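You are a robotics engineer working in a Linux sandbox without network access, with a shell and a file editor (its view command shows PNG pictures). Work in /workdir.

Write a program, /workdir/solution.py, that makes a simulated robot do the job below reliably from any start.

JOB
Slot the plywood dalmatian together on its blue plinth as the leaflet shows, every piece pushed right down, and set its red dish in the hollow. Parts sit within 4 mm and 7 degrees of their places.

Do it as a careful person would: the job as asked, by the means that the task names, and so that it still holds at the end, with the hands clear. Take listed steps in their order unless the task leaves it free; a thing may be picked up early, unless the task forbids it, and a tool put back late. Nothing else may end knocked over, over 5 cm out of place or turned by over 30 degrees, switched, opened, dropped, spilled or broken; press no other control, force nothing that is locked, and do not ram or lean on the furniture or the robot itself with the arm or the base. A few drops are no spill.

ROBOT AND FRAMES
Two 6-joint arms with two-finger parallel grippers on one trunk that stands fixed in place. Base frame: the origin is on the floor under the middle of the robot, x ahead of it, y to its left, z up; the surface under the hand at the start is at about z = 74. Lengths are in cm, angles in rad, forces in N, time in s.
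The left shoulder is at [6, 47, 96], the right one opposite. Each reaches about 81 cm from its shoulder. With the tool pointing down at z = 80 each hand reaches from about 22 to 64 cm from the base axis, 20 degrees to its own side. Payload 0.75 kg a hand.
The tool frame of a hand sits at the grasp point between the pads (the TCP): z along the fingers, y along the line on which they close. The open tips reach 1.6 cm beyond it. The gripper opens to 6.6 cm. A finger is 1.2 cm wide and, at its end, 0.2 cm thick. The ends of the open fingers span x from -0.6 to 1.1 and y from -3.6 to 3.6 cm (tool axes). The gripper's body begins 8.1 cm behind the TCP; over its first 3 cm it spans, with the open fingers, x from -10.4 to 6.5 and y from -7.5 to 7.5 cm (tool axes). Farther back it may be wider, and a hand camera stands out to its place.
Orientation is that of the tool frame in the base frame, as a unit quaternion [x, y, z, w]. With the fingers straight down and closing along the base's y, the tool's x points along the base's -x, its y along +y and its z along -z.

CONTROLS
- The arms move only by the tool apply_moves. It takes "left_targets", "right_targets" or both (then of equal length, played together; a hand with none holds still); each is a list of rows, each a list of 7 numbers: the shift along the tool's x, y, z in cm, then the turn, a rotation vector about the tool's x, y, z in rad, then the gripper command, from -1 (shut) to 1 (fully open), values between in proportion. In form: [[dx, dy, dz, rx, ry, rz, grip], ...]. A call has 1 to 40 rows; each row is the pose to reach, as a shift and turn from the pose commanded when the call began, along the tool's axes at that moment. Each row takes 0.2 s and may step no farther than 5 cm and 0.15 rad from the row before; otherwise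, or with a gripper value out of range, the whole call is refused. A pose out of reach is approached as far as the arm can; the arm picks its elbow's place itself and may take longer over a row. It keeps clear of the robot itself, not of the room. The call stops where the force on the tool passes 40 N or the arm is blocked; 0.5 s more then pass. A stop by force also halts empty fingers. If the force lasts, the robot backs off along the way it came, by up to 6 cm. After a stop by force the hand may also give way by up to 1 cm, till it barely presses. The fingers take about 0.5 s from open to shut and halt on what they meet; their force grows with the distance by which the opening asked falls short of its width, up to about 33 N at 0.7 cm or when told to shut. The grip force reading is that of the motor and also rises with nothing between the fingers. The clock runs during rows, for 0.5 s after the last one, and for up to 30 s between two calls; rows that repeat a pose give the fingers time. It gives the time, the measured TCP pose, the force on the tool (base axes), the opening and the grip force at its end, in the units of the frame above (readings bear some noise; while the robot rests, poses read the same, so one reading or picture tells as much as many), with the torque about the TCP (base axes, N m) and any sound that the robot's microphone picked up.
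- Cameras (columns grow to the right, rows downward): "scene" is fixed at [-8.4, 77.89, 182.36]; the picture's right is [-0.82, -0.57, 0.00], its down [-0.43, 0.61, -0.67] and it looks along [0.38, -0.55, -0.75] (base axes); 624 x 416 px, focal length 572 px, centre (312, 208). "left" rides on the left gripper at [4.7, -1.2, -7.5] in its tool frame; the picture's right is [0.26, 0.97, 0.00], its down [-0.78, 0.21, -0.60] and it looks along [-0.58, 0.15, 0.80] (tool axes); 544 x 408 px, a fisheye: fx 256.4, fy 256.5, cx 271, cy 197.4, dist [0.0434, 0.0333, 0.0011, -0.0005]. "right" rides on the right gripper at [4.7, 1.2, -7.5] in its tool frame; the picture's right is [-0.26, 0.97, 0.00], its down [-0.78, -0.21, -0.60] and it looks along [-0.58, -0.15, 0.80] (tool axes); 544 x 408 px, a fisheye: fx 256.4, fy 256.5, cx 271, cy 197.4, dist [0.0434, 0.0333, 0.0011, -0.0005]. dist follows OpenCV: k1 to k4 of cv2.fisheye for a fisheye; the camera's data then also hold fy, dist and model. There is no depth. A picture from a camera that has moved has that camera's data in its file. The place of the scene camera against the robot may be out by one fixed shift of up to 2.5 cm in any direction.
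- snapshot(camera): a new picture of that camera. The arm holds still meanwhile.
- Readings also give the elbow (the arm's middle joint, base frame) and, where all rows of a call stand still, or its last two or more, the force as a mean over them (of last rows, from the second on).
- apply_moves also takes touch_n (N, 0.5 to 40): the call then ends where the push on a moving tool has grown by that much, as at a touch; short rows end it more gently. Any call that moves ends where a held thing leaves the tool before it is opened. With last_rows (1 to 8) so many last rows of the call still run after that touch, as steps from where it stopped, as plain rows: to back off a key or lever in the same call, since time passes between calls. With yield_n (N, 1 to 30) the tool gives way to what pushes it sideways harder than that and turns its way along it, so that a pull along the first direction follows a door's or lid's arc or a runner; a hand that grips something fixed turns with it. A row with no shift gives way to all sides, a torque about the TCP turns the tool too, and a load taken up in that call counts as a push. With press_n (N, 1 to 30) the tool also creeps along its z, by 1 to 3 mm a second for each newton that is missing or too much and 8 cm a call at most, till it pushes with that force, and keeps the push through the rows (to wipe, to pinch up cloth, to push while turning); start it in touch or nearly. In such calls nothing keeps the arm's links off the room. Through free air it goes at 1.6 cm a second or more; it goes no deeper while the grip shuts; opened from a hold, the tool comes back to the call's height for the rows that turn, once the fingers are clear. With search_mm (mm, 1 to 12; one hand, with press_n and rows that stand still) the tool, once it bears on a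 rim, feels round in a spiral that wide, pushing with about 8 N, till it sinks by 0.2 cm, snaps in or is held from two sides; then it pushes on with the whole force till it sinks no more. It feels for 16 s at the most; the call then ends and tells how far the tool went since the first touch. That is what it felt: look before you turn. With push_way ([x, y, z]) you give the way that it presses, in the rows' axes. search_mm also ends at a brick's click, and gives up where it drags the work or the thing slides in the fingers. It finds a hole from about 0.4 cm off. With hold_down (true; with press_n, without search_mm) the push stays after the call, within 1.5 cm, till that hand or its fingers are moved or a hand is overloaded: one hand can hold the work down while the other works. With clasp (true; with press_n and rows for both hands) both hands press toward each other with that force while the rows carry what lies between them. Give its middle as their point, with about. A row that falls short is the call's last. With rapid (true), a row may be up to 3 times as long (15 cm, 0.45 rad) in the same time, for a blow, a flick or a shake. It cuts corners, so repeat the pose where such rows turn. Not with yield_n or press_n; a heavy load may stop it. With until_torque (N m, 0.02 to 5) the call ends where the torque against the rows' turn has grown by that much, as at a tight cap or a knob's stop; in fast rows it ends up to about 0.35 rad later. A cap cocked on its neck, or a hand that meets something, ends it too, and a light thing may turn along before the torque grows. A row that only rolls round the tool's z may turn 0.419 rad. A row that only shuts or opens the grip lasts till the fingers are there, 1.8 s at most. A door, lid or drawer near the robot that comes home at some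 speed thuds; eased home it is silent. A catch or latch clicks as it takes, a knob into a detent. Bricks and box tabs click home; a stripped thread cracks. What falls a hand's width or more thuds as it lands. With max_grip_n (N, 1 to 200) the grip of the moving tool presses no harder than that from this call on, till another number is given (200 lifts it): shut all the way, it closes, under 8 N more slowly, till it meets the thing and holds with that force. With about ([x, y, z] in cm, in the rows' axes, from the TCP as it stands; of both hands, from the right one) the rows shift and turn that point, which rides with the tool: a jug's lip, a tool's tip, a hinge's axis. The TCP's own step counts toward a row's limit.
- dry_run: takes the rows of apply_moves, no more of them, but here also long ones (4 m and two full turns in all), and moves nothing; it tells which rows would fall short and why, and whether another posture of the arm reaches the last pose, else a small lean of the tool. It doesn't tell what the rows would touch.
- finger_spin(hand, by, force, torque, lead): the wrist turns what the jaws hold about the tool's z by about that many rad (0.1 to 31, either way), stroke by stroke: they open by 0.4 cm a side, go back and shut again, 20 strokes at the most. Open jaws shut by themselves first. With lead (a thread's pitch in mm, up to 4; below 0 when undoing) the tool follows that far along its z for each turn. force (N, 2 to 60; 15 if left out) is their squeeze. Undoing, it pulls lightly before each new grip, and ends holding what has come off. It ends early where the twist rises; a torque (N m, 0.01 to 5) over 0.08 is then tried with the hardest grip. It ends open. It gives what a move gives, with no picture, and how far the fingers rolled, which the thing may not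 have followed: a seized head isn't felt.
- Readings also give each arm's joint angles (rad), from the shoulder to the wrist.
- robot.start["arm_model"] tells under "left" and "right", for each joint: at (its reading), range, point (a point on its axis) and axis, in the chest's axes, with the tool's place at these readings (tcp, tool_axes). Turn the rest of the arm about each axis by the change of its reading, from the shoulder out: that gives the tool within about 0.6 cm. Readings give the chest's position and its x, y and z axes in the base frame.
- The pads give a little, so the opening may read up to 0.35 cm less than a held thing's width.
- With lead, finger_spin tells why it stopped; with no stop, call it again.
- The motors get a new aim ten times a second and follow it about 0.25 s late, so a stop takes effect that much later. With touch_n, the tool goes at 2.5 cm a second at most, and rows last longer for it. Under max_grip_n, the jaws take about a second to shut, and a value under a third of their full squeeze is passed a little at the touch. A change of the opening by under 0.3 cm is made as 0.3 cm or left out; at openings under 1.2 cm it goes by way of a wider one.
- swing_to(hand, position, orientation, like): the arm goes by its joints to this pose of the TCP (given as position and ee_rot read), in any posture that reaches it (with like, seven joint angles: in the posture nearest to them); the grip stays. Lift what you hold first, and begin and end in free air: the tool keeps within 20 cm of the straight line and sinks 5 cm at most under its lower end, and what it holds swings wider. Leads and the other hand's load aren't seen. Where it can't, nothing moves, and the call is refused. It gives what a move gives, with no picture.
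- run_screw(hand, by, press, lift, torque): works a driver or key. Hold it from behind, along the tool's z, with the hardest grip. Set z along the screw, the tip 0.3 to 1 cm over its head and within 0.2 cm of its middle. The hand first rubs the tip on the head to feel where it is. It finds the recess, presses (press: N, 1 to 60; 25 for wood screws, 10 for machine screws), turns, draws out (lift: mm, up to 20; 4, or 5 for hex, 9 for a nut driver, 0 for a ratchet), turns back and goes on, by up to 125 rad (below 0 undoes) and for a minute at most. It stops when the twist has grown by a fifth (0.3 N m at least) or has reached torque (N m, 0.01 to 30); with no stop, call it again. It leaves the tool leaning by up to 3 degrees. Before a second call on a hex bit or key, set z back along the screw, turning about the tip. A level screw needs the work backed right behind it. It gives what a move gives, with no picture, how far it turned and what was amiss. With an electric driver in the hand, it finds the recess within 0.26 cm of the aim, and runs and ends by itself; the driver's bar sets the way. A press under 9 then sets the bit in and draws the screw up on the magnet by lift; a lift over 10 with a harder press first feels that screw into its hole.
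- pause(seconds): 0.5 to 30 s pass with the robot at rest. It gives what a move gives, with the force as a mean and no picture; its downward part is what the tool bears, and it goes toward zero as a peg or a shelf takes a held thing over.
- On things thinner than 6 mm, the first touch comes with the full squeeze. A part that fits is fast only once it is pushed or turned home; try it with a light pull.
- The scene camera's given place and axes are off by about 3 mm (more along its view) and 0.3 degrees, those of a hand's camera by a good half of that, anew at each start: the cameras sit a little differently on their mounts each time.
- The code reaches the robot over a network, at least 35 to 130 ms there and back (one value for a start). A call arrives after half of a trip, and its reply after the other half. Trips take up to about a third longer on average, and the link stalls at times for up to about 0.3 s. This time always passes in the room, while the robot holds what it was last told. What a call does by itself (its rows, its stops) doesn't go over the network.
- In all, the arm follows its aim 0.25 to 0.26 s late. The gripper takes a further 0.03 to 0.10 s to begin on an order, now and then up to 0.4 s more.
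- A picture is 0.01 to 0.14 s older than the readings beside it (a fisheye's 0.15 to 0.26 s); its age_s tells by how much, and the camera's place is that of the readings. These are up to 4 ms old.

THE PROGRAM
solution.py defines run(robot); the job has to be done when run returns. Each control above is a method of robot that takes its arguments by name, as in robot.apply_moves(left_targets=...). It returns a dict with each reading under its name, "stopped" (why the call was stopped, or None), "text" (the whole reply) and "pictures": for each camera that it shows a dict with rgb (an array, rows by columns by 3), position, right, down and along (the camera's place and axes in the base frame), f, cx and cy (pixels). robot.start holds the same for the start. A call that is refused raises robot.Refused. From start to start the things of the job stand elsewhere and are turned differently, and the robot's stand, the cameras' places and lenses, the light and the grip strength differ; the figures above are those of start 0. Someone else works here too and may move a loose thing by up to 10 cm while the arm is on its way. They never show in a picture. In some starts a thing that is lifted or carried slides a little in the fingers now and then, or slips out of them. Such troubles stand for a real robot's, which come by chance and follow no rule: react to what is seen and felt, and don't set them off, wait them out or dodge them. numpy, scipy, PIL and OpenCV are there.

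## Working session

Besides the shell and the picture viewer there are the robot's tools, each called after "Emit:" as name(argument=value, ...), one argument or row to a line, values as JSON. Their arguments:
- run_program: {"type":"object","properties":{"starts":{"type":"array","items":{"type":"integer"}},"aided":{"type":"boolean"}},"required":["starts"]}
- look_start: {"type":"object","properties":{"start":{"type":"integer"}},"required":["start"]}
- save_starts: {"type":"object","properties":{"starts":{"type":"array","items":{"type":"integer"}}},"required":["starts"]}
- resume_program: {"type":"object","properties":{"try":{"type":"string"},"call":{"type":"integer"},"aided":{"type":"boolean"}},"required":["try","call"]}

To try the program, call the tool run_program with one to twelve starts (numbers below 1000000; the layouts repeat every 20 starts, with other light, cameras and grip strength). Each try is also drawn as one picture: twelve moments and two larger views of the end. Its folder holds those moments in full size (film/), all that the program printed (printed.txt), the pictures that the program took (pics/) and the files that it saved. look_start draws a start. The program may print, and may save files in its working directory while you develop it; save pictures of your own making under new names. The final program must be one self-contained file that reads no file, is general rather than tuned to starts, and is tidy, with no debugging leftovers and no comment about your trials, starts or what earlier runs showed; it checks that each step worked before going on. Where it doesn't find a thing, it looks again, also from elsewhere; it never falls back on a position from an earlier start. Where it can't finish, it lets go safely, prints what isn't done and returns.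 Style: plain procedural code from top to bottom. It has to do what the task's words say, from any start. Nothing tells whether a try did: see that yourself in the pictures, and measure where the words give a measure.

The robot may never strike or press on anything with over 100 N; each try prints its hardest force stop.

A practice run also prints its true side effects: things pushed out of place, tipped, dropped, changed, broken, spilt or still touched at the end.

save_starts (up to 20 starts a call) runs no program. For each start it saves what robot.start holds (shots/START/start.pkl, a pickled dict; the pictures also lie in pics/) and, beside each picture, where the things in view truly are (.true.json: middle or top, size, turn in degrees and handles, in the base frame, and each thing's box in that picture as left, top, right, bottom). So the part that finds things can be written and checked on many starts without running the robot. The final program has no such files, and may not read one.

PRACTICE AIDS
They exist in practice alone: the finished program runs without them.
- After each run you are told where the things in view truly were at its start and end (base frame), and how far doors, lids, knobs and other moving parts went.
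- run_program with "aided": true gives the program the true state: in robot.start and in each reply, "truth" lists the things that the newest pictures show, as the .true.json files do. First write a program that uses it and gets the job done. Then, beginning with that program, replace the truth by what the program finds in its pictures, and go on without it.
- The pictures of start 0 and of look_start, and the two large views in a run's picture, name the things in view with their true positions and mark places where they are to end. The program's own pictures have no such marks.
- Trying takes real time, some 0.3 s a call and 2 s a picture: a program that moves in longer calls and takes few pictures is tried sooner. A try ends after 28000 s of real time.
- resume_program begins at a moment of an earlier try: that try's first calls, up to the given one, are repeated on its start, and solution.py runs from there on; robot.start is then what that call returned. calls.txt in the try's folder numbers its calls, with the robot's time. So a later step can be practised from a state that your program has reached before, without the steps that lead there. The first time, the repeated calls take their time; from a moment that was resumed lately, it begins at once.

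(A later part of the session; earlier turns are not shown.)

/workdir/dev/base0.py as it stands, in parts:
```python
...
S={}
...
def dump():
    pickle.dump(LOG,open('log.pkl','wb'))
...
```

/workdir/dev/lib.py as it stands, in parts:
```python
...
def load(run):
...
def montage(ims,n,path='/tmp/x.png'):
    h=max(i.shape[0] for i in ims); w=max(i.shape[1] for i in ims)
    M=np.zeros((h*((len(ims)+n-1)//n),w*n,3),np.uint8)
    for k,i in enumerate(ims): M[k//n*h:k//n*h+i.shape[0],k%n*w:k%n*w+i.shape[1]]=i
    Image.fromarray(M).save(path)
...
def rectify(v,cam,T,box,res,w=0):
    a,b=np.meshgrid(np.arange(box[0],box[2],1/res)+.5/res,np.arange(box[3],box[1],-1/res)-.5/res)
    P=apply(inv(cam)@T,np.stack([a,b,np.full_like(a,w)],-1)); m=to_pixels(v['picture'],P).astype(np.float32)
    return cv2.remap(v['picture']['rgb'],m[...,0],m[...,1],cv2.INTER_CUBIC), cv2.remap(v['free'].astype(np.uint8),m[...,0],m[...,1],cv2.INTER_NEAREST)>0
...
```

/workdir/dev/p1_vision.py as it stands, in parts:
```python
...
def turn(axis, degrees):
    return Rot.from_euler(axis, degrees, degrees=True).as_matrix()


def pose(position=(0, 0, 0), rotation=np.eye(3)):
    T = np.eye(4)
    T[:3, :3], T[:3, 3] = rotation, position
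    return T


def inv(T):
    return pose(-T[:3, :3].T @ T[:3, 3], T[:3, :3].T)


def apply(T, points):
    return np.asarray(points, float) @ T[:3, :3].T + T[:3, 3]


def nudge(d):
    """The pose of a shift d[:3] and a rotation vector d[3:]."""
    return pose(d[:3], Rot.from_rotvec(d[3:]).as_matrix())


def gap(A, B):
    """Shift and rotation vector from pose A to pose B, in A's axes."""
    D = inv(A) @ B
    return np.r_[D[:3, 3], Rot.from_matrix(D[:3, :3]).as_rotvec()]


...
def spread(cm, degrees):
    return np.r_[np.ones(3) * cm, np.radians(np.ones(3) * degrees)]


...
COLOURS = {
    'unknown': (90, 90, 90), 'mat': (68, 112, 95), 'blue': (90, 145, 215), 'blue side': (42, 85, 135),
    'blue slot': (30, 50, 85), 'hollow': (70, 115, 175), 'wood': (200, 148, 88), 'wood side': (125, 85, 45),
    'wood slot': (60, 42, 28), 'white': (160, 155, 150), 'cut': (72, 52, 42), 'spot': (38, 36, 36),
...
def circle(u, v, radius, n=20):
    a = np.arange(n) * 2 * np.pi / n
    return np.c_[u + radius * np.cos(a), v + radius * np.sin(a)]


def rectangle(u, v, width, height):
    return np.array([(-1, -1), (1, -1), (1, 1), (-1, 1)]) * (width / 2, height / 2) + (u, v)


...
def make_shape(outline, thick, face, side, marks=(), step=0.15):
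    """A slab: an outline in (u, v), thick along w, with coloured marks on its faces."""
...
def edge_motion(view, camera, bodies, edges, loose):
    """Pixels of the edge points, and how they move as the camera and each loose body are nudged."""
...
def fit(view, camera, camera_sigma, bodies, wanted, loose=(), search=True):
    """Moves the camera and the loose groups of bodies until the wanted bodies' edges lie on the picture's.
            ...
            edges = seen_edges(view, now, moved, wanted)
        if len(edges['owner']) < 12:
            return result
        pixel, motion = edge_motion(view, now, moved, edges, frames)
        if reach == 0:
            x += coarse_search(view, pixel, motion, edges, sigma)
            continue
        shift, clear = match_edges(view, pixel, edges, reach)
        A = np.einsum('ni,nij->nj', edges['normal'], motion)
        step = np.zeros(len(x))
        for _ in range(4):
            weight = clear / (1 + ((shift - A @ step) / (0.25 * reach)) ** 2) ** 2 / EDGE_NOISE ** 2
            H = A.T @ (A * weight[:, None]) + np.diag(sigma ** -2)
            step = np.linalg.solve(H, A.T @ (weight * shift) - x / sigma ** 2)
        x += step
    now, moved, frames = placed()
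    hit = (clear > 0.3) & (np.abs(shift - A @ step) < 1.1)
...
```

```bash
cd /workdir; cat > dev/p2_arm.py <<'E'
# ---------------------------------------------------------------- arm kinematics

SHOULDER = {'left': np.array([6.0, 47.0, 96.0]), 'right': np.array([6.0, -47.0, 96.0])}
SENSE = {'left': -1.0, 'right': 1.0}
UPPER_ARM = np.array([5.95, 0.0, 30.0])
FOREARM = 30.0
HAND = 19.98
DOWN = np.diag([-1.0, 1.0, -1.0])


def chain(hand, q):
    """The tool's pose at these six joint angles, with each joint's point and axis."""
    R, p = np.eye(3), SHOULDER[hand]
    points, axes = [], []
    for angle, axis, link in zip(q, 'zyyzyz', [0, UPPER_ARM, (0, 0, FOREARM), 0, 0, (0, 0, HAND)]):
        way = np.array([0.0, 1.0, 0.0]) if axis == 'y' else np.array([0.0, 0.0, SENSE[hand]])
        points.append(p)
        axes.append(R @ way)
        R = R @ Rot.from_rotvec(way * angle).as_matrix()
        p = p + R @ (np.zeros(3) + link)
    return pose(p, R), np.array(points), np.array(axes)


def stretch(hand, T):
    """Distance from the shoulder to the wrist."""
    return np.linalg.norm(T[:3, 3] - HAND * T[:3, 2] - SHOULDER[hand])


def joints_for(hand, T):
    """Joint angles with the elbow up; a pose too far off gives those of the straight arm."""
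    w = T[:3, 3] - HAND * T[:3, 2] - SHOULDER[hand]
    upper, offset = np.linalg.norm(UPPER_ARM), np.arctan2(UPPER_ARM[0], UPPER_ARM[2])
    bend = np.arccos(np.clip((w @ w - upper ** 2 - FOREARM ** 2) / (2 * upper * FOREARM), -1, 1))
    swing = np.arctan2(w[1], w[0])
    lift = np.arctan2(np.hypot(w[0], w[1]), w[2]) - np.arctan2(FOREARM * np.sin(bend), upper + FOREARM * np.cos(bend))
    M = Rot.from_euler('ZY', [swing, lift + bend]).as_matrix().T @ T[:3, :3]
    s = SENSE[hand]
    return np.array([s * swing, lift - offset, bend + offset, s * np.arctan2(M[1, 2], M[0, 2]),
                     np.arccos(np.clip(M[2, 2], -1, 1)), s * np.arctan2(M[2, 1], -M[2, 0])])
E
cat >> dev/lib.py <<'E'
exec(open('/workdir/dev/p2_arm.py').read())
PLINTH=make_shape(rectangle(0,0,30,13),2.8,'blue','blue side',[(rectangle(u,s*v,.68,1.68),'blue slot') for u,v in ((-6.4,1.95),(6.8,2.4)) for s in (1,-1)]+[(circle(-11.17,-3.29,2.35,32),'hollow')],step=.3)
RACK=make_shape(rectangle(0,0,24,21),2.4,'wood','wood side',step=.3)
def info(v,r):
    e=r['edges']; px,mo=edge_motion(v,r['camera'],r['bodies'],e,[]); A=np.einsum('ni,nij->nj',e['normal'],mo)[r['hit']]
    return A.T@A/EDGE_NOISE**2
E
cat > /tmp/a.py <<'E'
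exec(open('/workdir/dev/lib.py').read())
B=[(PLINTH,pose([41.6,.57,75.4],turn('z',2))),(RACK,pose([38.5,31.5,75.2],turn('z',-90))),(RACK,pose([38.9,-28.9,75.2],turn('z',-94)))]
out=[]
for run in ('004_start3','005_start3','006_start3'):
  for v in load(run):
    if v['tag']=='fr' and len([o for o in out if o['tag']=='fr'])>1: continue
    ks=[0,1,2] if v['tag'] in ('top','piece','leaf') else [0]
    for k in ks:
        r=fit(v,v['camera'],spread(.7,3.5),B,[k])
        if r['found'][k]>.6 and r['count'][k]>130:
            out.append(dict(tag=v['tag'],hand=v['hand'],k=k,read=v['camera']@v['pivot'],true=r['camera']@v['pivot'],H=info(v,r),w=v['reading'][v['hand']+'_gripper_width'],F=v['reading'][v['hand']+'_force']))
print(len(out)); pickle.dump(out,open('/tmp/err.pkl','wb'))
E
python3 /tmp/a.py
cat > /tmp/b.py <<'E'
exec(open('/workdir/dev/lib.py').read())
from scipy.optimize import least_squares
D=pickle.load(open('/tmp/err.pkl','rb'))
CEN=[np.array(c) for c in ([41.6,.57,75.4],[38.5,31.5,75.2],[38.9,-28.9,75.2])]
def grav(h,q):
    T,P,A=chain(h,q); m=[((P[1]+P[2])/2,1.0,1),((P[2]+P[3])/2,1.0,2),(P[3]+T[:3,2]*8,1.0,4)]
    return np.array([sum(A[j]@np.cross(c-P[j],[0,0,-w]) for c,w,last in m if last>=j) for j in range(6)])/50
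for h in ('left','right'):
    d=[o for o in D if o['hand']==h]
    for o in d: o['q']=joints_for(h,o['read']); o['g']=grav(h,o['q'])
    for name,use in (('joints',[0]),('+tool',[0,1]),('+grav',[0,1,2]),('+base',[0,1,2,3]),('+scale',[0,1,2,3,4])):
        sg=np.r_[np.ones(6)*.05*(0 in use),spread(1,3)*(1 in use),np.ones(6)*.05*(2 in use),spread(.5,1)*(3 in use),np.ones(6)*.02*(4 in use),np.tile([.1,.1,.01],3)]+1e-7
        def res(z,raw=False):
            p=z*sg; R=[]
            for o in d:
                T=chain(h,o['q']+p[:6]+p[12:18]*o['g']+p[24:30]*o['q'])[0]; S=pose(SHOULDER[h])
                b=p[30+3*o['k']:33+3*o['k']]; C=pose(CEN[o['k']])
                T=C@nudge(np.r_[b[:2],0,0,0,b[2]])@inv(C)@S@nudge(p[18:24])@inv(S)@T@nudge(p[6:12])
                e=gap(o['true'],T); Cv=np.linalg.inv(o['H']+np.eye(6)*1e-3)+np.diag(spread(.03,.1)**2)
                R.append(e if raw else np.linalg.solve(np.linalg.cholesky(Cv),e))
            return np.array(R) if raw else np.r_[np.concatenate(R),z]
        r=least_squares(res,np.zeros(len(sg)),loss='soft_l1',max_nfev=15); p=r.x*sg; e=res(r.x,True); m=np.median(np.abs(e),0)
        print(h,len(d),name,round(r.cost),'med',m[:3],np.degrees(m[3:]))
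        if name in('+tool','+grav','+scale'): print('   dq',np.degrees(p[:6]),'tool',p[6:9],np.degrees(p[9:12]),'grav',np.degrees(p[12:18]),'base',p[18:21],np.degrees(p[21:24]),'sc',p[24:30]*100)
E
python3 /tmp/b.py
```

```text
91
left 55 joints 368 med [0.21 0.09 0.04] [0.17 0.29 0.07]
left 55 +tool 131 med [0.08 0.04 0.04] [0.13 0.26 0.07]
   dq [-0.08  0.3  -0.06 -1.04  1.96 -0.26] tool [-0.21 -0.02  0.03] [ 0.04 -0.06  0.29] grav [-0. -0.  0.  0.  0. -0.] base [ 0. -0.  0.] [ 0. -0. -0.] sc [ 0. -0.  0. -0. -0. -0.]
left 55 +grav 119 med [0.07 0.03 0.03] [0.12 0.24 0.06]
   dq [-0.06  0.54 -0.28 -1.01  2.   -0.26] tool [-0.22 -0.03  0.07] [ 0.   -0.08  0.28] grav [ 0.   -0.09  0.06  1.52  1.29  0.  ] base [ 0. -0.  0.] [ 0. -0.  0.] sc [-0. -0. -0. -0.  0. -0.]
left 55 +base 95 med [0.08 0.03 0.03] [0.1  0.22 0.07]
left 55 +scale 89 med [0.07 0.03 0.03] [0.1  0.25 0.08]
   dq [ 0.42  0.14  0.39 -0.93  1.73 -0.26] tool [-0.21 -0.02  0.01] [ 0.05 -0.06  0.29] grav [ 0.   -0.04 -0.4   0.4   2.97 -0.  ] base [ 0.7   0.01 -0.06] [ 0.27 -0.06 -0.05] sc [-0.2  -0.05 -0.11 -0.16  0.38 -0.03]
right 36 joints 429 med [0.09 0.04 0.11] [0.14 0.33 0.16]
right 36 +tool 393 med [0.07 0.08 0.11] [0.2  0.14 0.1 ]
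   dq [ 1.16  1.77 -1.77 -4.67  1.95 -1.31] tool [ 0.18  0.09 -0.48] [ 0.07  0.17 -1.44] grav [-0. -0. -0.  0.  0.  0.] base [-0. -0. -0.] [-0. -0.  0.] sc [-0. -0.  0. -0. -0. -0.]
right 36 +grav 355 med [0.07 0.07 0.07] [0.22 0.21 0.13]
   dq [ 0.94  2.41 -2.63 -4.36  2.05 -1.43] tool [ 0.12  0.19 -0.37] [ 0.31  0.15 -1.58] grav [ 0.   -0.46  1.03 -0.01  1.52 -0.  ] base [ 0. -0.  0.] [-0. -0.  0.] sc [-0. -0.  0. -0. -0. -0.]
right 36 +base 378 med [0.07 0.04 0.09] [0.15 0.22 0.23]
right 36 +scale 330 med [0.07 0.04 0.06] [0.18 0.15 0.26]
   dq [ 1.17  0.99 -0.86 -4.21  1.5  -1.34] tool [ 0.06  0.14 -0.22] [ 0.02  0.25 -1.47] grav [ 0.   -0.09  0.49  0.02  0.27 -0.  ] base [0.21 0.19 0.04] [-0.35 -0.31  0.14] sc [-0.44 -0.57 -0.16  0.   -0.1  -0.29]
```

```bash
cd /workdir; cat > /tmp/a.py <<'E'
exec(open('/workdir/dev/lib.py').read())
from scipy.optimize import least_squares
TP=pose([41.6,.55,75.4],turn('z',2)); B=[(PLINTH,TP)]
OUT={}
for run in ('006_start3','006_start23','006_start43','006_start63'):
    V=[v for v in load(run) if v['tag'].startswith('flat') or v['tag']=='over']; h=V[0]['hand']
    for v in V: v['q']=joints_for(h,v['camera']@v['pivot'])
    p=np.zeros(12); sg=np.r_[np.ones(6)*.04,spread(.3,1)]
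    pred=lambda v,p: chain(h,v['q']+p[:6])[0]@nudge(p[6:])
    for it in range(3):
        O=[]
        for v in V:
            r=fit(v,pred(v,p)@v['mount'],spread(.7,3.5) if it==0 else spread(.2,.6),B,[0]); v['r']=r
            if r['found'][0]>.45 and r['count'][0]>80: O.append((v,r['camera']@v['pivot'],np.linalg.inv(np.linalg.cholesky(np.linalg.inv(info(v,r)+np.eye(6)*1e-3)+np.diag(spread(.05,.15)**2)))))
        f=lambda z: np.r_[np.concatenate([W@gap(T,pred(v,z*sg)) for v,T,W in O]),z]
        p=least_squares(f,p/sg,loss='cauchy',f_scale=2).x*sg
    print(run,len(O),len(V),np.degrees(p[:6]),p[6:9],[round(v['r']['found'][0],2) for v in V])
    for v in V:
        if v['tag']=='over': continue
        n=v['tag'][5:]; t=[t for t in v['truth'] if t['name']==n and abs(t['centre'][1])<14]
        if t: OUT.setdefault(n,{'t':t[0],'v':[]})['v'].append(v)
pickle.dump(OUT,open('/tmp/flat.pkl','wb'))
ims=[]
for n,o in OUT.items():
    t=o['t']; T=pose(t['centre'],turn('z',t['yaw'])); w,_,hh=t['size']; box=(-w/2-.6,-hh/2-.6,w/2+.6,hh/2+.6)
    R=[rectify(v,v['r']['camera'],T,box,50,.2) for v in o['v']]
    a=np.array([np.where(m[...,None],im,np.nan) for im,m in R],float)
    print(n,[round(m.mean(),2) for im,m in R])
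    im=np.nan_to_num(np.nanmean(a,0)).astype(np.uint8)
    if n=='backbone': ims+= [im[:,:580],im[:,580:]]
    else: ims.append(im)
montage([cv2.resize(i,None,fx=.7,fy=.7,interpolation=cv2.INTER_AREA) for i in ims],4)
E
python3 /tmp/a.py 2>&1 | grep -v Warn | sed 's/np.float64//g'
```

```text
006_start3 17 17 [-0.22  0.46 -0.6  -0.91  1.96 -1.29] [-0.19 -0.17  0.2 ] [(0.67), (0.75), (0.84), (0.81), (0.77), (0.74), (0.81), (0.74), (0.73), (0.75), (0.74), (0.85), (0.76), (0.81), (0.92), (0.85), (0.81)]
006_start23 10 10 [ 1.12  0.86 -1.14 -4.7   1.55 -1.89] [-0.1  -0.03  0.37] [(0.58), (0.89), (0.69), (0.9), (0.87), (0.51), (0.84), (0.8), (0.68), (0.8)]
006_start43 9 9 [-0.13  0.77 -1.   -0.98  2.14 -1.13] [ 0.1  -0.19  0.17] [(0.65), (0.8), (0.8), (0.8), (0.73), (0.81), (0.66), (0.85), (0.8)]
006_start63 13 13 [ 0.97  1.44 -2.02 -4.47  2.15 -2.09] [ 0.17  0.11 -0.08] [(0.79), (0.84), (0.89), (0.7), (0.81), (0.83), (0.85), (0.72), (0.84), (0.93), (0.82), (0.79), (0.85)]
rump [(0.94), (1.0), (1.0), (1.0)]
large rib [(0.96), (0.99), (1.0), (1.0)]
small rib [(1.0), (1.0), (1.0), (1.0)]
black ears [(1.0), (0.98), (0.98), (1.0)]
backbone [(0.58), (0.98), (0.51), (0.76), (0.75), (0.75), (0.91), (0.66), (0.55)]
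hind legs [(0.86), (0.93), (0.98), (0.98)]
front legs [(0.88), (0.95), (1.0), (1.0)]
dog head [(0.92), (0.91), (1.0), (0.96)]
dog tail [(0.98), (1.0), (0.97), (1.0)]
red collar [(1.0), (1.0), (1.0), (1.0)]
```

View /tmp/x.png

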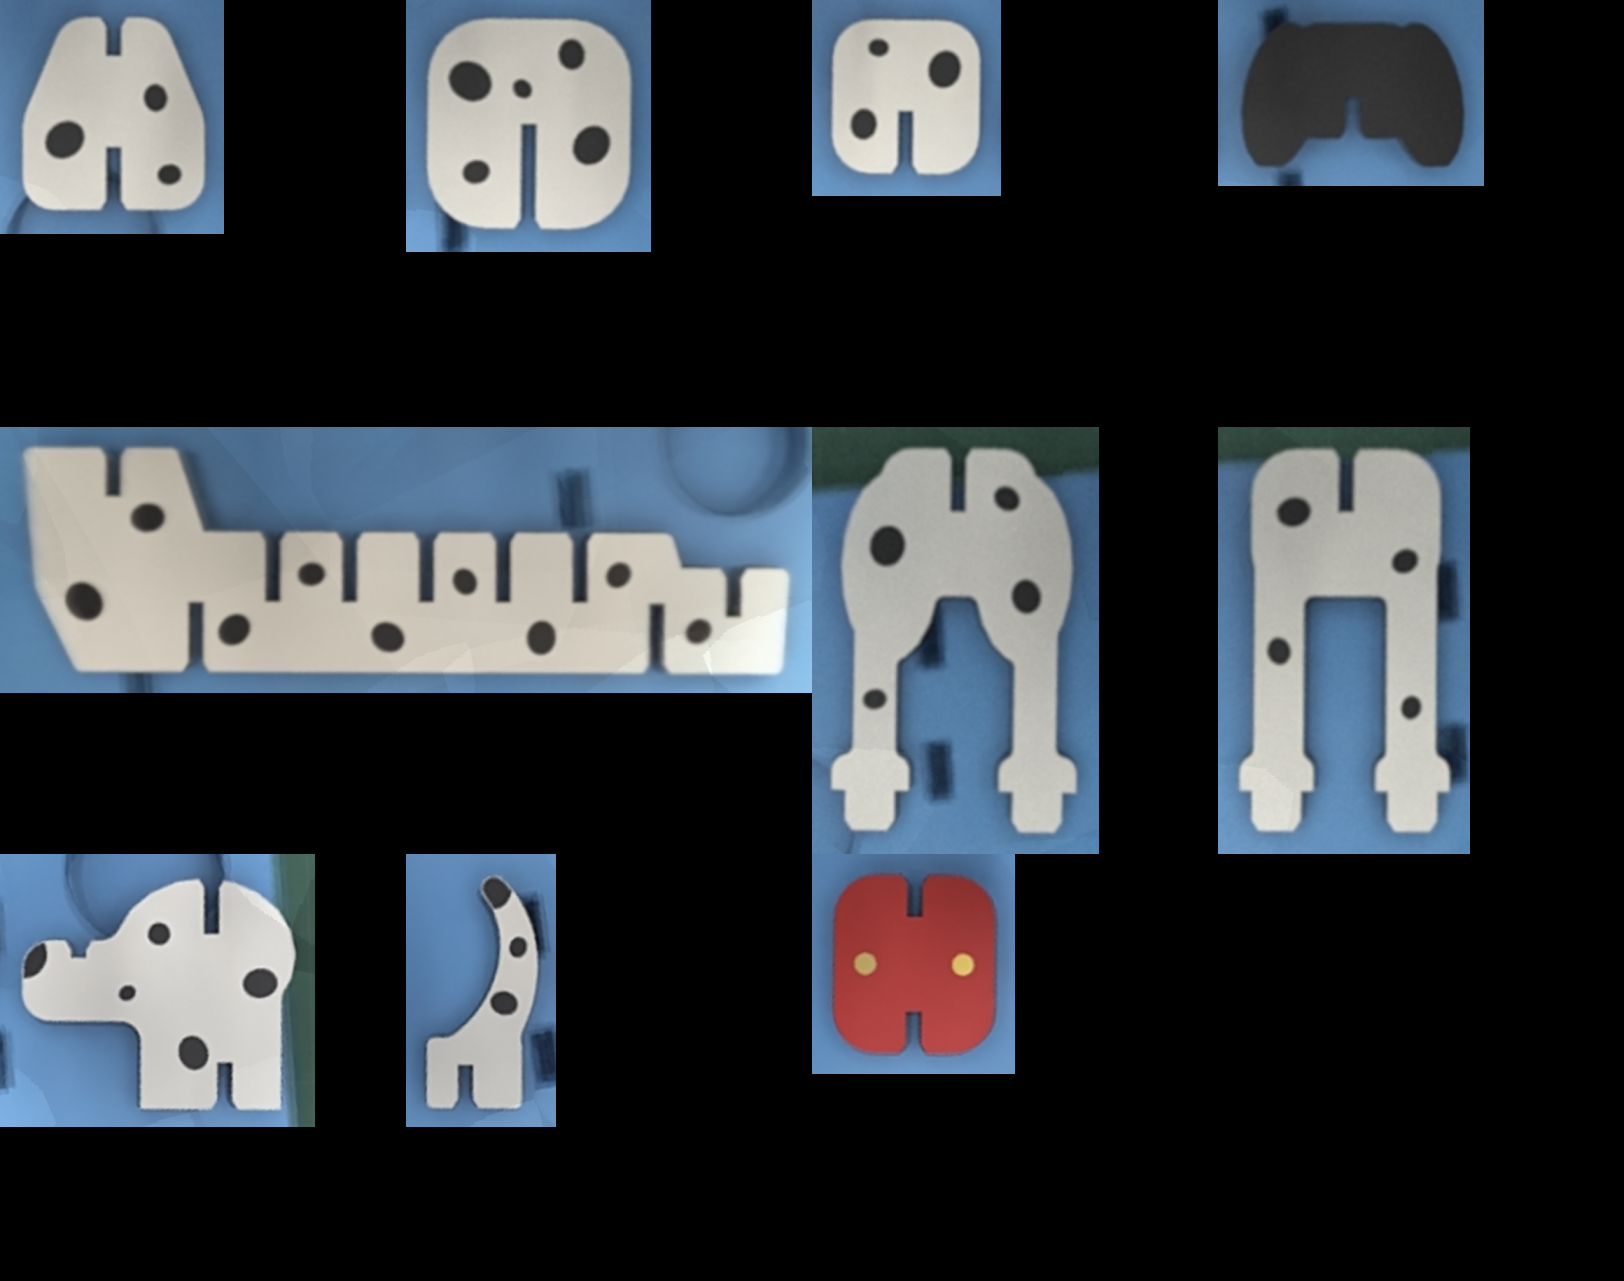

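```bash
cd /workdir; cat > /tmp/a.py <<'E'
exec(open('/workdir/dev/lib.py').read())
import warnings; warnings.simplefilter('ignore')
from scipy.spatial import cKDTree
from scipy.optimize import minimize
OUT=pickle.load(open('/tmp/flat.pkl','rb')); RES=100; TR={}
for n,o in OUT.items():
    t=o['t']; T=pose(t['centre'],turn('z',t['yaw'])); w,_,hh=t['size']; box=(-w/2-.6,-hh/2-.6,w/2+.6,hh/2+.6)
    vs=o['v']
    R=[rectify(v,v['r']['camera'],T,box,RES,.2) for v in vs]
    A=[]
    for (im,m),v in zip(R,vs):
        a,b=np.meshgrid(np.arange(im.shape[1])/RES+box[0],box[3]-np.arange(im.shape[0])/RES)
        d=np.linalg.norm(apply(inv(v['r']['camera'])@T,np.stack([a,b,a*0],-1)),axis=-1)
        A.append((im.astype(float),m*d**-6))
    im=sum(i*w_[...,None] for i,w_ in A)/sum(w_ for i,w_ in A)[...,None]
    if n=='black ears': s=im[...,2]; m=s<100
    else:
        s=im[...,0].astype(np.float32); hi=cv2.GaussianBlur(cv2.dilate(s,np.ones((25,25))),(0,0),8); m=(s>0.5*(hi+62))&(s>100)
    m=m.astype(np.uint8)
    cs,hier=cv2.findContours(m,cv2.RETR_CCOMP,cv2.CHAIN_APPROX_NONE); k=int(np.argmax([cv2.contourArea(c) for c in cs]))
    cv=lambda c: np.c_[(c[:,0,0]+.5)/RES+box[0],box[3]-(c[:,0,1]+.5)/RES]
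    C=cv(cs[k]); holes=[cv(c) for c,hr in zip(cs,hier[0]) if hr[3]==k and len(c)>60]
    if n=='red collar':
        cs2,_=cv2.findContours(((im[...,1]>120)&(im[...,0]>150)).astype(np.uint8),cv2.RETR_EXTERNAL,cv2.CHAIN_APPROX_NONE); holes=[cv(c) for c in cs2 if len(c)>60]
    if n in('backbone','dog head','dog tail'):
        lo=C[C[:,1]<C[:,1].min()+(.16 if n=='backbone' else .06)]
        ang=np.polyfit(lo[:,0],lo[:,1],1)[0] if n=='backbone' else 0
        if n!='backbone':
            xs={'dog head':(-.6,3.5),'dog tail':(-1.7,1.3)}[n]; side=C[(C[:,1]<C[:,1].min()+1.6)&(C[:,1]>C[:,1].min()+.3)]; side=side[side[:,0]>side[:,0].max()-.1]; ang=-np.polyfit(side[:,1],side[:,0],1)[0]
        x=(ang,0)
    else:
        def f(x):
            Q=C@turn('z',np.degrees(x[0]))[:2,:2]-[x[1],0]; return np.minimum(cKDTree(Q).query(Q[::5]*[-1,1])[0],.1).mean()
        x=minimize(f,[0,0],method='Nelder-Mead',options=dict(initial_simplex=[[0,0],[.01,0],[0,.05]])).x
    M=turn('z',np.degrees(x[0]))[:2,:2]; C=C@M; off=np.array([x[1] if n not in('backbone','dog head','dog tail') else (C[:,0].max()+C[:,0].min())/2,np.percentile(C[:,1],2)])
    C=C-off; holes=[h@M-off for h in holes]
    ap=cv2.approxPolyDP((C*1000).astype(np.int32)[:,None],28,True)[:,0]/1000
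    el=[cv2.fitEllipse((h*100).astype(np.float32)) for h in holes]
    el=[(round(e[0][0]/100,2),round(e[0][1]/100,2),round(e[1][0]/200,2),round(e[1][1]/200,2),round(e[2])) for e in el]
    sym=n not in('backbone','dog head','dog tail')
    print(n,'rot',np.degrees(x[0]).round(2),'size',np.ptp(C,axis=0),t['size'])
    print('  ',' '.join(f'{a:.2f},{b:.2f}' for a,b in ap if not sym or a>-0.01)); print('  ',el)
    TR[n]=(C,el)
pickle.dump(TR,open('/tmp/trace.pkl','wb'))
E
python3 /tmp/a.py
```

```text
rump rot 0.0 size [5.22 5.53] [5.2, 0.4, 5.5]
   0.14,1.80 0.21,1.74 0.21,0.26 0.37,0.02 1.72,0.00 1.95,0.04 2.19,0.15 2.46,0.42 2.58,0.74 2.59,2.47 2.47,2.94 1.56,5.08 1.34,5.33 1.07,5.46 0.73,5.52 0.37,5.50 0.21,5.23 0.20,4.45 0.16,4.41
   [(1.59, 1.02, 0.29, 0.34, 99), (-1.4, 2.01, 0.5, 0.59, 128), (1.19, 3.21, 0.33, 0.39, 6)]
large rib rot -0.59 size [5.83 6.02] [5.8, 0.4, 6.0]
   0.12,3.01 0.22,2.93 0.21,0.27 0.34,0.04 0.41,0.00 1.19,0.00 1.63,0.06 2.05,0.23 2.35,0.45 2.70,0.90 2.87,1.35 2.90,1.66 2.91,4.12 2.87,4.63 2.69,5.14 2.41,5.49 2.06,5.77 1.61,5.96 1.21,6.01
   [(-1.49, 1.61, 0.33, 0.39, 106), (1.8, 2.41, 0.5, 0.59, 144), (-0.2, 4.0, 0.25, 0.29, 45), (-1.7, 4.2, 0.55, 0.64, 58), (1.2, 5.0, 0.38, 0.44, 7)]
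small rib rot -0.82 size [4.23 4.43] [4.2, 0.4, 4.4]
   0.15,1.80 0.20,1.72 0.20,0.34 0.35,0.04 0.56,-0.00 1.25,0.03 1.56,0.15 1.74,0.28 1.99,0.62 2.08,0.86 2.11,1.16 2.11,3.30 2.04,3.68 1.81,4.06 1.46,4.31 1.22,4.39 0.81,4.42
   [(-1.2, 1.41, 0.37, 0.44, 175), (1.09, 3.01, 0.46, 0.54, 164), (-0.8, 3.6, 0.25, 0.29, 89)]
black ears rot 0.0 size [6.38 4.62] [6.4, 0.4, 4.1]
   0.10,1.46 0.20,1.04 0.37,0.83 1.26,0.79 1.40,0.67 1.68,0.26 2.00,0.02 2.60,0.01 2.79,0.11 3.00,0.43 3.13,0.87 3.19,1.43 3.13,2.11 2.98,2.77 2.65,3.49 2.35,3.85 2.06,4.07 1.80,4.13 1.64,4.13 1.43,4.04 1.14,4.12 0.74,4.15
   []
backbone rot -0.3 size [22.59  6.94] [22.0, 0.4, 6.4]
   -11.29,6.74 -11.28,6.64 -11.23,6.59 -11.15,5.21 -10.91,2.90 -9.85,0.74 -9.73,0.57 -9.59,0.50 -6.78,0.51 -6.69,0.54 -6.52,0.82 -6.53,2.48 -6.48,2.52 -6.29,2.52 -6.11,2.48 -6.11,0.83 -5.92,0.52 6.45,0.54 6.57,0.65 6.67,0.89 6.64,2.47 6.73,2.55 7.00,2.55 7.07,2.50 7.06,0.86 7.25,0.55 7.33,0.52 8.39,0.55 8.42,0.49 8.47,0.54 9.47,0.54 10.22,0.49 10.44,0.62 10.55,0.89 10.56,0.71 10.47,0.55 10.37,0.48 9.85,0.36 9.24,0.36 8.96,0.28 8.75,0.30 8.70,0.25 8.76,0.26 8.80,0.16 8.56,0.06 8.51,0.09 8.46,0.32 8.23,0.37 8.16,0.34 8.18,0.30 8.14,0.27 8.00,0.29 7.91,0.23 7.68,0.23 7.61,0.14 7.43,0.13 7.34,0.08 7.30,0.12 7.16,0.09 7.21,0.07 7.18,0.00 7.03,0.11 6.90,0.07 6.90,0.03 6.87,0.07 6.88,-0.00 6.72,0.01 6.59,0.44 6.25,0.35 6.17,0.39 6.15,0.33 6.01,0.32 5.93,0.23 5.86,0.29 5.70,0.28 5.67,0.22 5.70,0.20 5.65,0.18 5.59,0.24 5.46,0.23 5.35,0.14 5.33,0.17 5.30,0.11 5.11,0.18 5.03,0.14 5.08,0.11 5.04,0.07 4.99,0.14 5.00,0.09 4.89,0.05 4.88,-0.01 11.29,0.02 11.26,6.12 11.07,5.83 10.71,5.47 10.26,5.19 9.54,4.97 8.73,5.00 8.67,4.93 8.72,4.88 8.74,4.70 8.70,4.55 8.78,4.48 8.71,4.39 8.84,4.35 8.84,4.26 8.92,4.18 8.93,4.09 9.01,4.11 9.22,4.00 9.33,4.04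 9.37,3.94 9.41,3.94 9.42,4.02 9.55,3.99 9.62,4.02 9.66,3.94 9.74,3.96 10.00,3.81 9.98,3.75 10.50,3.70 10.61,3.65 10.68,3.55 10.75,3.18 10.74,2.83 10.68,2.41 10.64,1.29 10.55,0.91 10.52,0.99 10.66,3.23 10.65,3.38 10.60,3.46 10.44,3.58 9.42,3.55 9.24,3.24 9.26,2.22 9.21,2.17 8.87,2.18 8.83,2.23 8.84,3.24 8.72,3.49 8.62,3.57 7.59,3.56 7.54,3.62 7.30,4.44 7.09,4.56 5.03,4.54 4.86,4.26 4.88,2.66 4.81,2.57 4.48,2.57 4.44,2.62 4.43,4.32 4.30,4.53 4.24,4.57 2.87,4.56 2.73,4.40 2.66,4.24 2.67,2.61 2.62,2.56 2.30,2.55 2.24,2.67 2.24,4.28 2.11,4.51 1.99,4.56 0.69,4.55 0.60,4.49 0.47,4.25 0.48,2.62 0.44,2.56 0.08,2.55 0.05,2.59 0.05,4.25 -0.12,4.53 -1.36,4.54 -1.59,4.49 -1.73,4.21 -1.72,2.60 -1.77,2.54 -2.10,2.54 -2.15,2.62 -2.15,4.26 -2.28,4.49 -2.36,4.54 -3.70,4.54 -3.79,4.47 -3.92,4.21 -3.91,2.59 -4.00,2.53 -4.30,2.54 -4.35,2.61 -4.36,4.29 -4.46,4.47 -4.55,4.54 -6.11,4.56 -6.84,6.73 -6.97,6.90 -7.04,6.93 -8.33,6.90 -8.50,6.62 -8.50,5.58 -8.56,5.52 -8.83,5.52 -8.92,5.56 -8.93,6.65 -9.12,6.92 -10.99,6.92 -11.16,6.88
   [(-0.84, 1.54, 0.41, 0.49, 63), (3.56, 1.55, 0.41, 0.49, 175), (8.05, 1.76, 0.33, 0.38, 129), (-5.22, 1.73, 0.41, 0.49, 131), (-9.51, 2.52, 0.5, 0.59, 42), (1.36, 3.14, 0.33, 0.39, 29), (-3.03, 3.33, 0.33, 0.39, 99), (5.76, 3.36, 0.33, 0.39, 138), (-7.72, 4.92, 0.41, 0.49, 97)]
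hind legs rot -0.86 size [ 7.03 10.97] [7.0, 0.4, 11.0]
   0.41,6.73 0.60,6.56 0.76,5.94 1.05,5.38 1.33,5.09 1.64,4.84 1.69,4.72 1.68,2.37 1.63,2.21 1.39,2.01 1.30,1.85 1.29,1.20 1.35,1.15 1.57,1.16 1.68,1.11 1.67,0.34 1.89,0.02 2.88,0.00 3.10,0.31 3.11,1.12 3.15,1.16 3.48,1.16 3.52,1.33 3.51,1.74 3.43,1.97 3.29,2.11 3.01,2.23 2.92,2.34 2.90,2.47 2.90,5.63 3.06,6.07 3.23,6.73 3.30,7.57 3.24,8.38 3.03,9.14 2.72,9.73 2.22,10.19 2.10,10.47 1.96,10.66 1.66,10.87 1.31,10.95 0.64,10.96 0.35,10.91 0.21,10.58 0.23,9.25 0.18,9.15
   [(-2.29, 3.75, 0.29, 0.34, 101), (2.0, 6.75, 0.42, 0.49, 9), (-2.0, 8.13, 0.5, 0.59, 170), (1.4, 9.54, 0.33, 0.39, 51)]
front legs rot -0.4 size [ 6.03 10.97] [6.0, 0.4, 11.0]
   0.95,6.73 1.11,6.64 1.18,6.45 1.19,2.46 1.15,2.18 0.95,1.97 0.89,1.83 0.88,1.23 0.93,1.16 1.22,1.13 1.23,0.31 1.44,0.02 2.42,0.01 2.54,0.12 2.66,0.35 2.67,1.12 2.71,1.16 2.94,1.15 3.02,1.23 3.00,1.75 2.95,1.92 2.87,2.04 2.66,2.21 2.60,2.41 2.59,7.50 2.67,7.76 2.71,8.13 2.70,9.62 2.65,10.00 2.38,10.50 1.97,10.81 1.72,10.91 1.41,10.94 0.45,10.94 0.35,10.88 0.22,10.64 0.21,9.19 0.14,9.13
   [(1.9, 3.57, 0.28, 0.34, 166), (-1.89, 5.15, 0.33, 0.39, 12), (1.69, 7.75, 0.33, 0.39, 122), (-1.5, 9.13, 0.42, 0.49, 105)]
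dog head rot -0.08 size [7.84 6.6 ] [7.8, 0.4, 6.6]
   -3.83,4.43 -3.92,4.06 -3.88,3.88 -3.89,3.27 -3.77,2.92 -3.51,2.66 -3.28,2.56 -2.90,2.53 -0.95,2.53 -0.77,2.45 -0.62,2.32 -0.49,2.00 -0.49,0.04 0.63,0.01 0.92,0.04 1.20,-0.00 1.55,0.03 1.69,0.25 1.71,0.38 1.68,1.32 1.72,1.37 2.07,1.38 2.14,1.32 2.13,0.27 2.30,0.02 3.50,0.00 3.54,0.03 3.52,3.11 3.59,3.41 3.80,3.77 3.92,4.48 3.79,5.11 3.42,5.74 2.88,6.21 2.18,6.52 1.88,6.55 1.76,6.36 1.76,5.09 1.70,5.03 1.36,5.02 1.31,5.06 1.32,6.22 1.26,6.47 1.16,6.60 0.50,6.51 -0.20,6.20 -0.66,5.83 -0.81,5.67 -1.12,5.14 -1.31,4.94 -1.51,4.85 -1.89,4.83 -2.05,4.57 -2.05,4.40 -2.09,4.34 -2.45,4.34 -2.50,4.60 -2.68,4.85 -3.21,4.84 -3.46,4.78 -3.69,4.62
   [(1.01, 1.64, 0.42, 0.5, 20), (-0.88, 3.34, 0.21, 0.25, 120), (2.92, 3.63, 0.42, 0.5, 97), (-3.5, 4.26, 0.27, 0.54, 153), (0.03, 5.03, 0.32, 0.32, 128)]
dog tail rot 0.39 size [3.21 6.72] [3.1, 0.4, 6.6]
   0.45,6.70 0.24,6.68 0.03,6.54 -0.03,6.33 0.01,6.15 0.29,5.75 0.29,5.85 0.04,6.27 0.04,6.36 0.16,6.53 0.30,6.61 0.48,6.60 0.88,6.24 0.84,6.07 0.67,5.83 0.54,5.74 0.33,5.71 0.48,5.27 0.54,4.93 0.55,4.63 0.46,4.01 0.35,3.63 0.12,3.14 -0.34,2.54 -0.65,2.25 -0.94,2.06 -1.32,2.05 -1.53,1.97 -1.59,1.56 -1.59,0.15 -1.46,0.02 -0.91,0.01 -0.81,0.09 -0.69,0.34 -0.71,1.21 -0.65,1.27 -0.31,1.27 -0.26,1.23 -0.26,0.26 -0.12,0.02 0.96,-0.01 1.11,0.10 1.14,1.79 1.10,2.05 1.37,2.74 1.52,3.29 1.60,4.00 1.58,4.47 1.43,5.23 1.21,5.74 0.79,6.45 0.54,6.67
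   [(0.63, 3.02, 0.34, 0.4, 73), (1.04, 4.61, 0.26, 0.3, 166)]
red collar rot -0.66 size [4.64 5.15] [4.6, 0.4, 5.1]
   0.17,1.22 0.24,1.15 0.24,0.28 0.36,0.08 0.29,0.03 1.20,0.01 1.78,0.16 1.90,0.33 2.00,0.34 1.96,0.41 2.17,0.72 2.30,1.20 2.29,3.93 2.15,4.49 1.98,4.75 1.71,4.96 1.39,5.09 0.46,5.13 0.35,5.07 0.23,4.84 0.22,3.96 0.17,3.92
   [(1.4, 2.58, 0.3, 0.31, 157), (-1.39, 2.57, 0.3, 0.3, 68)]
```

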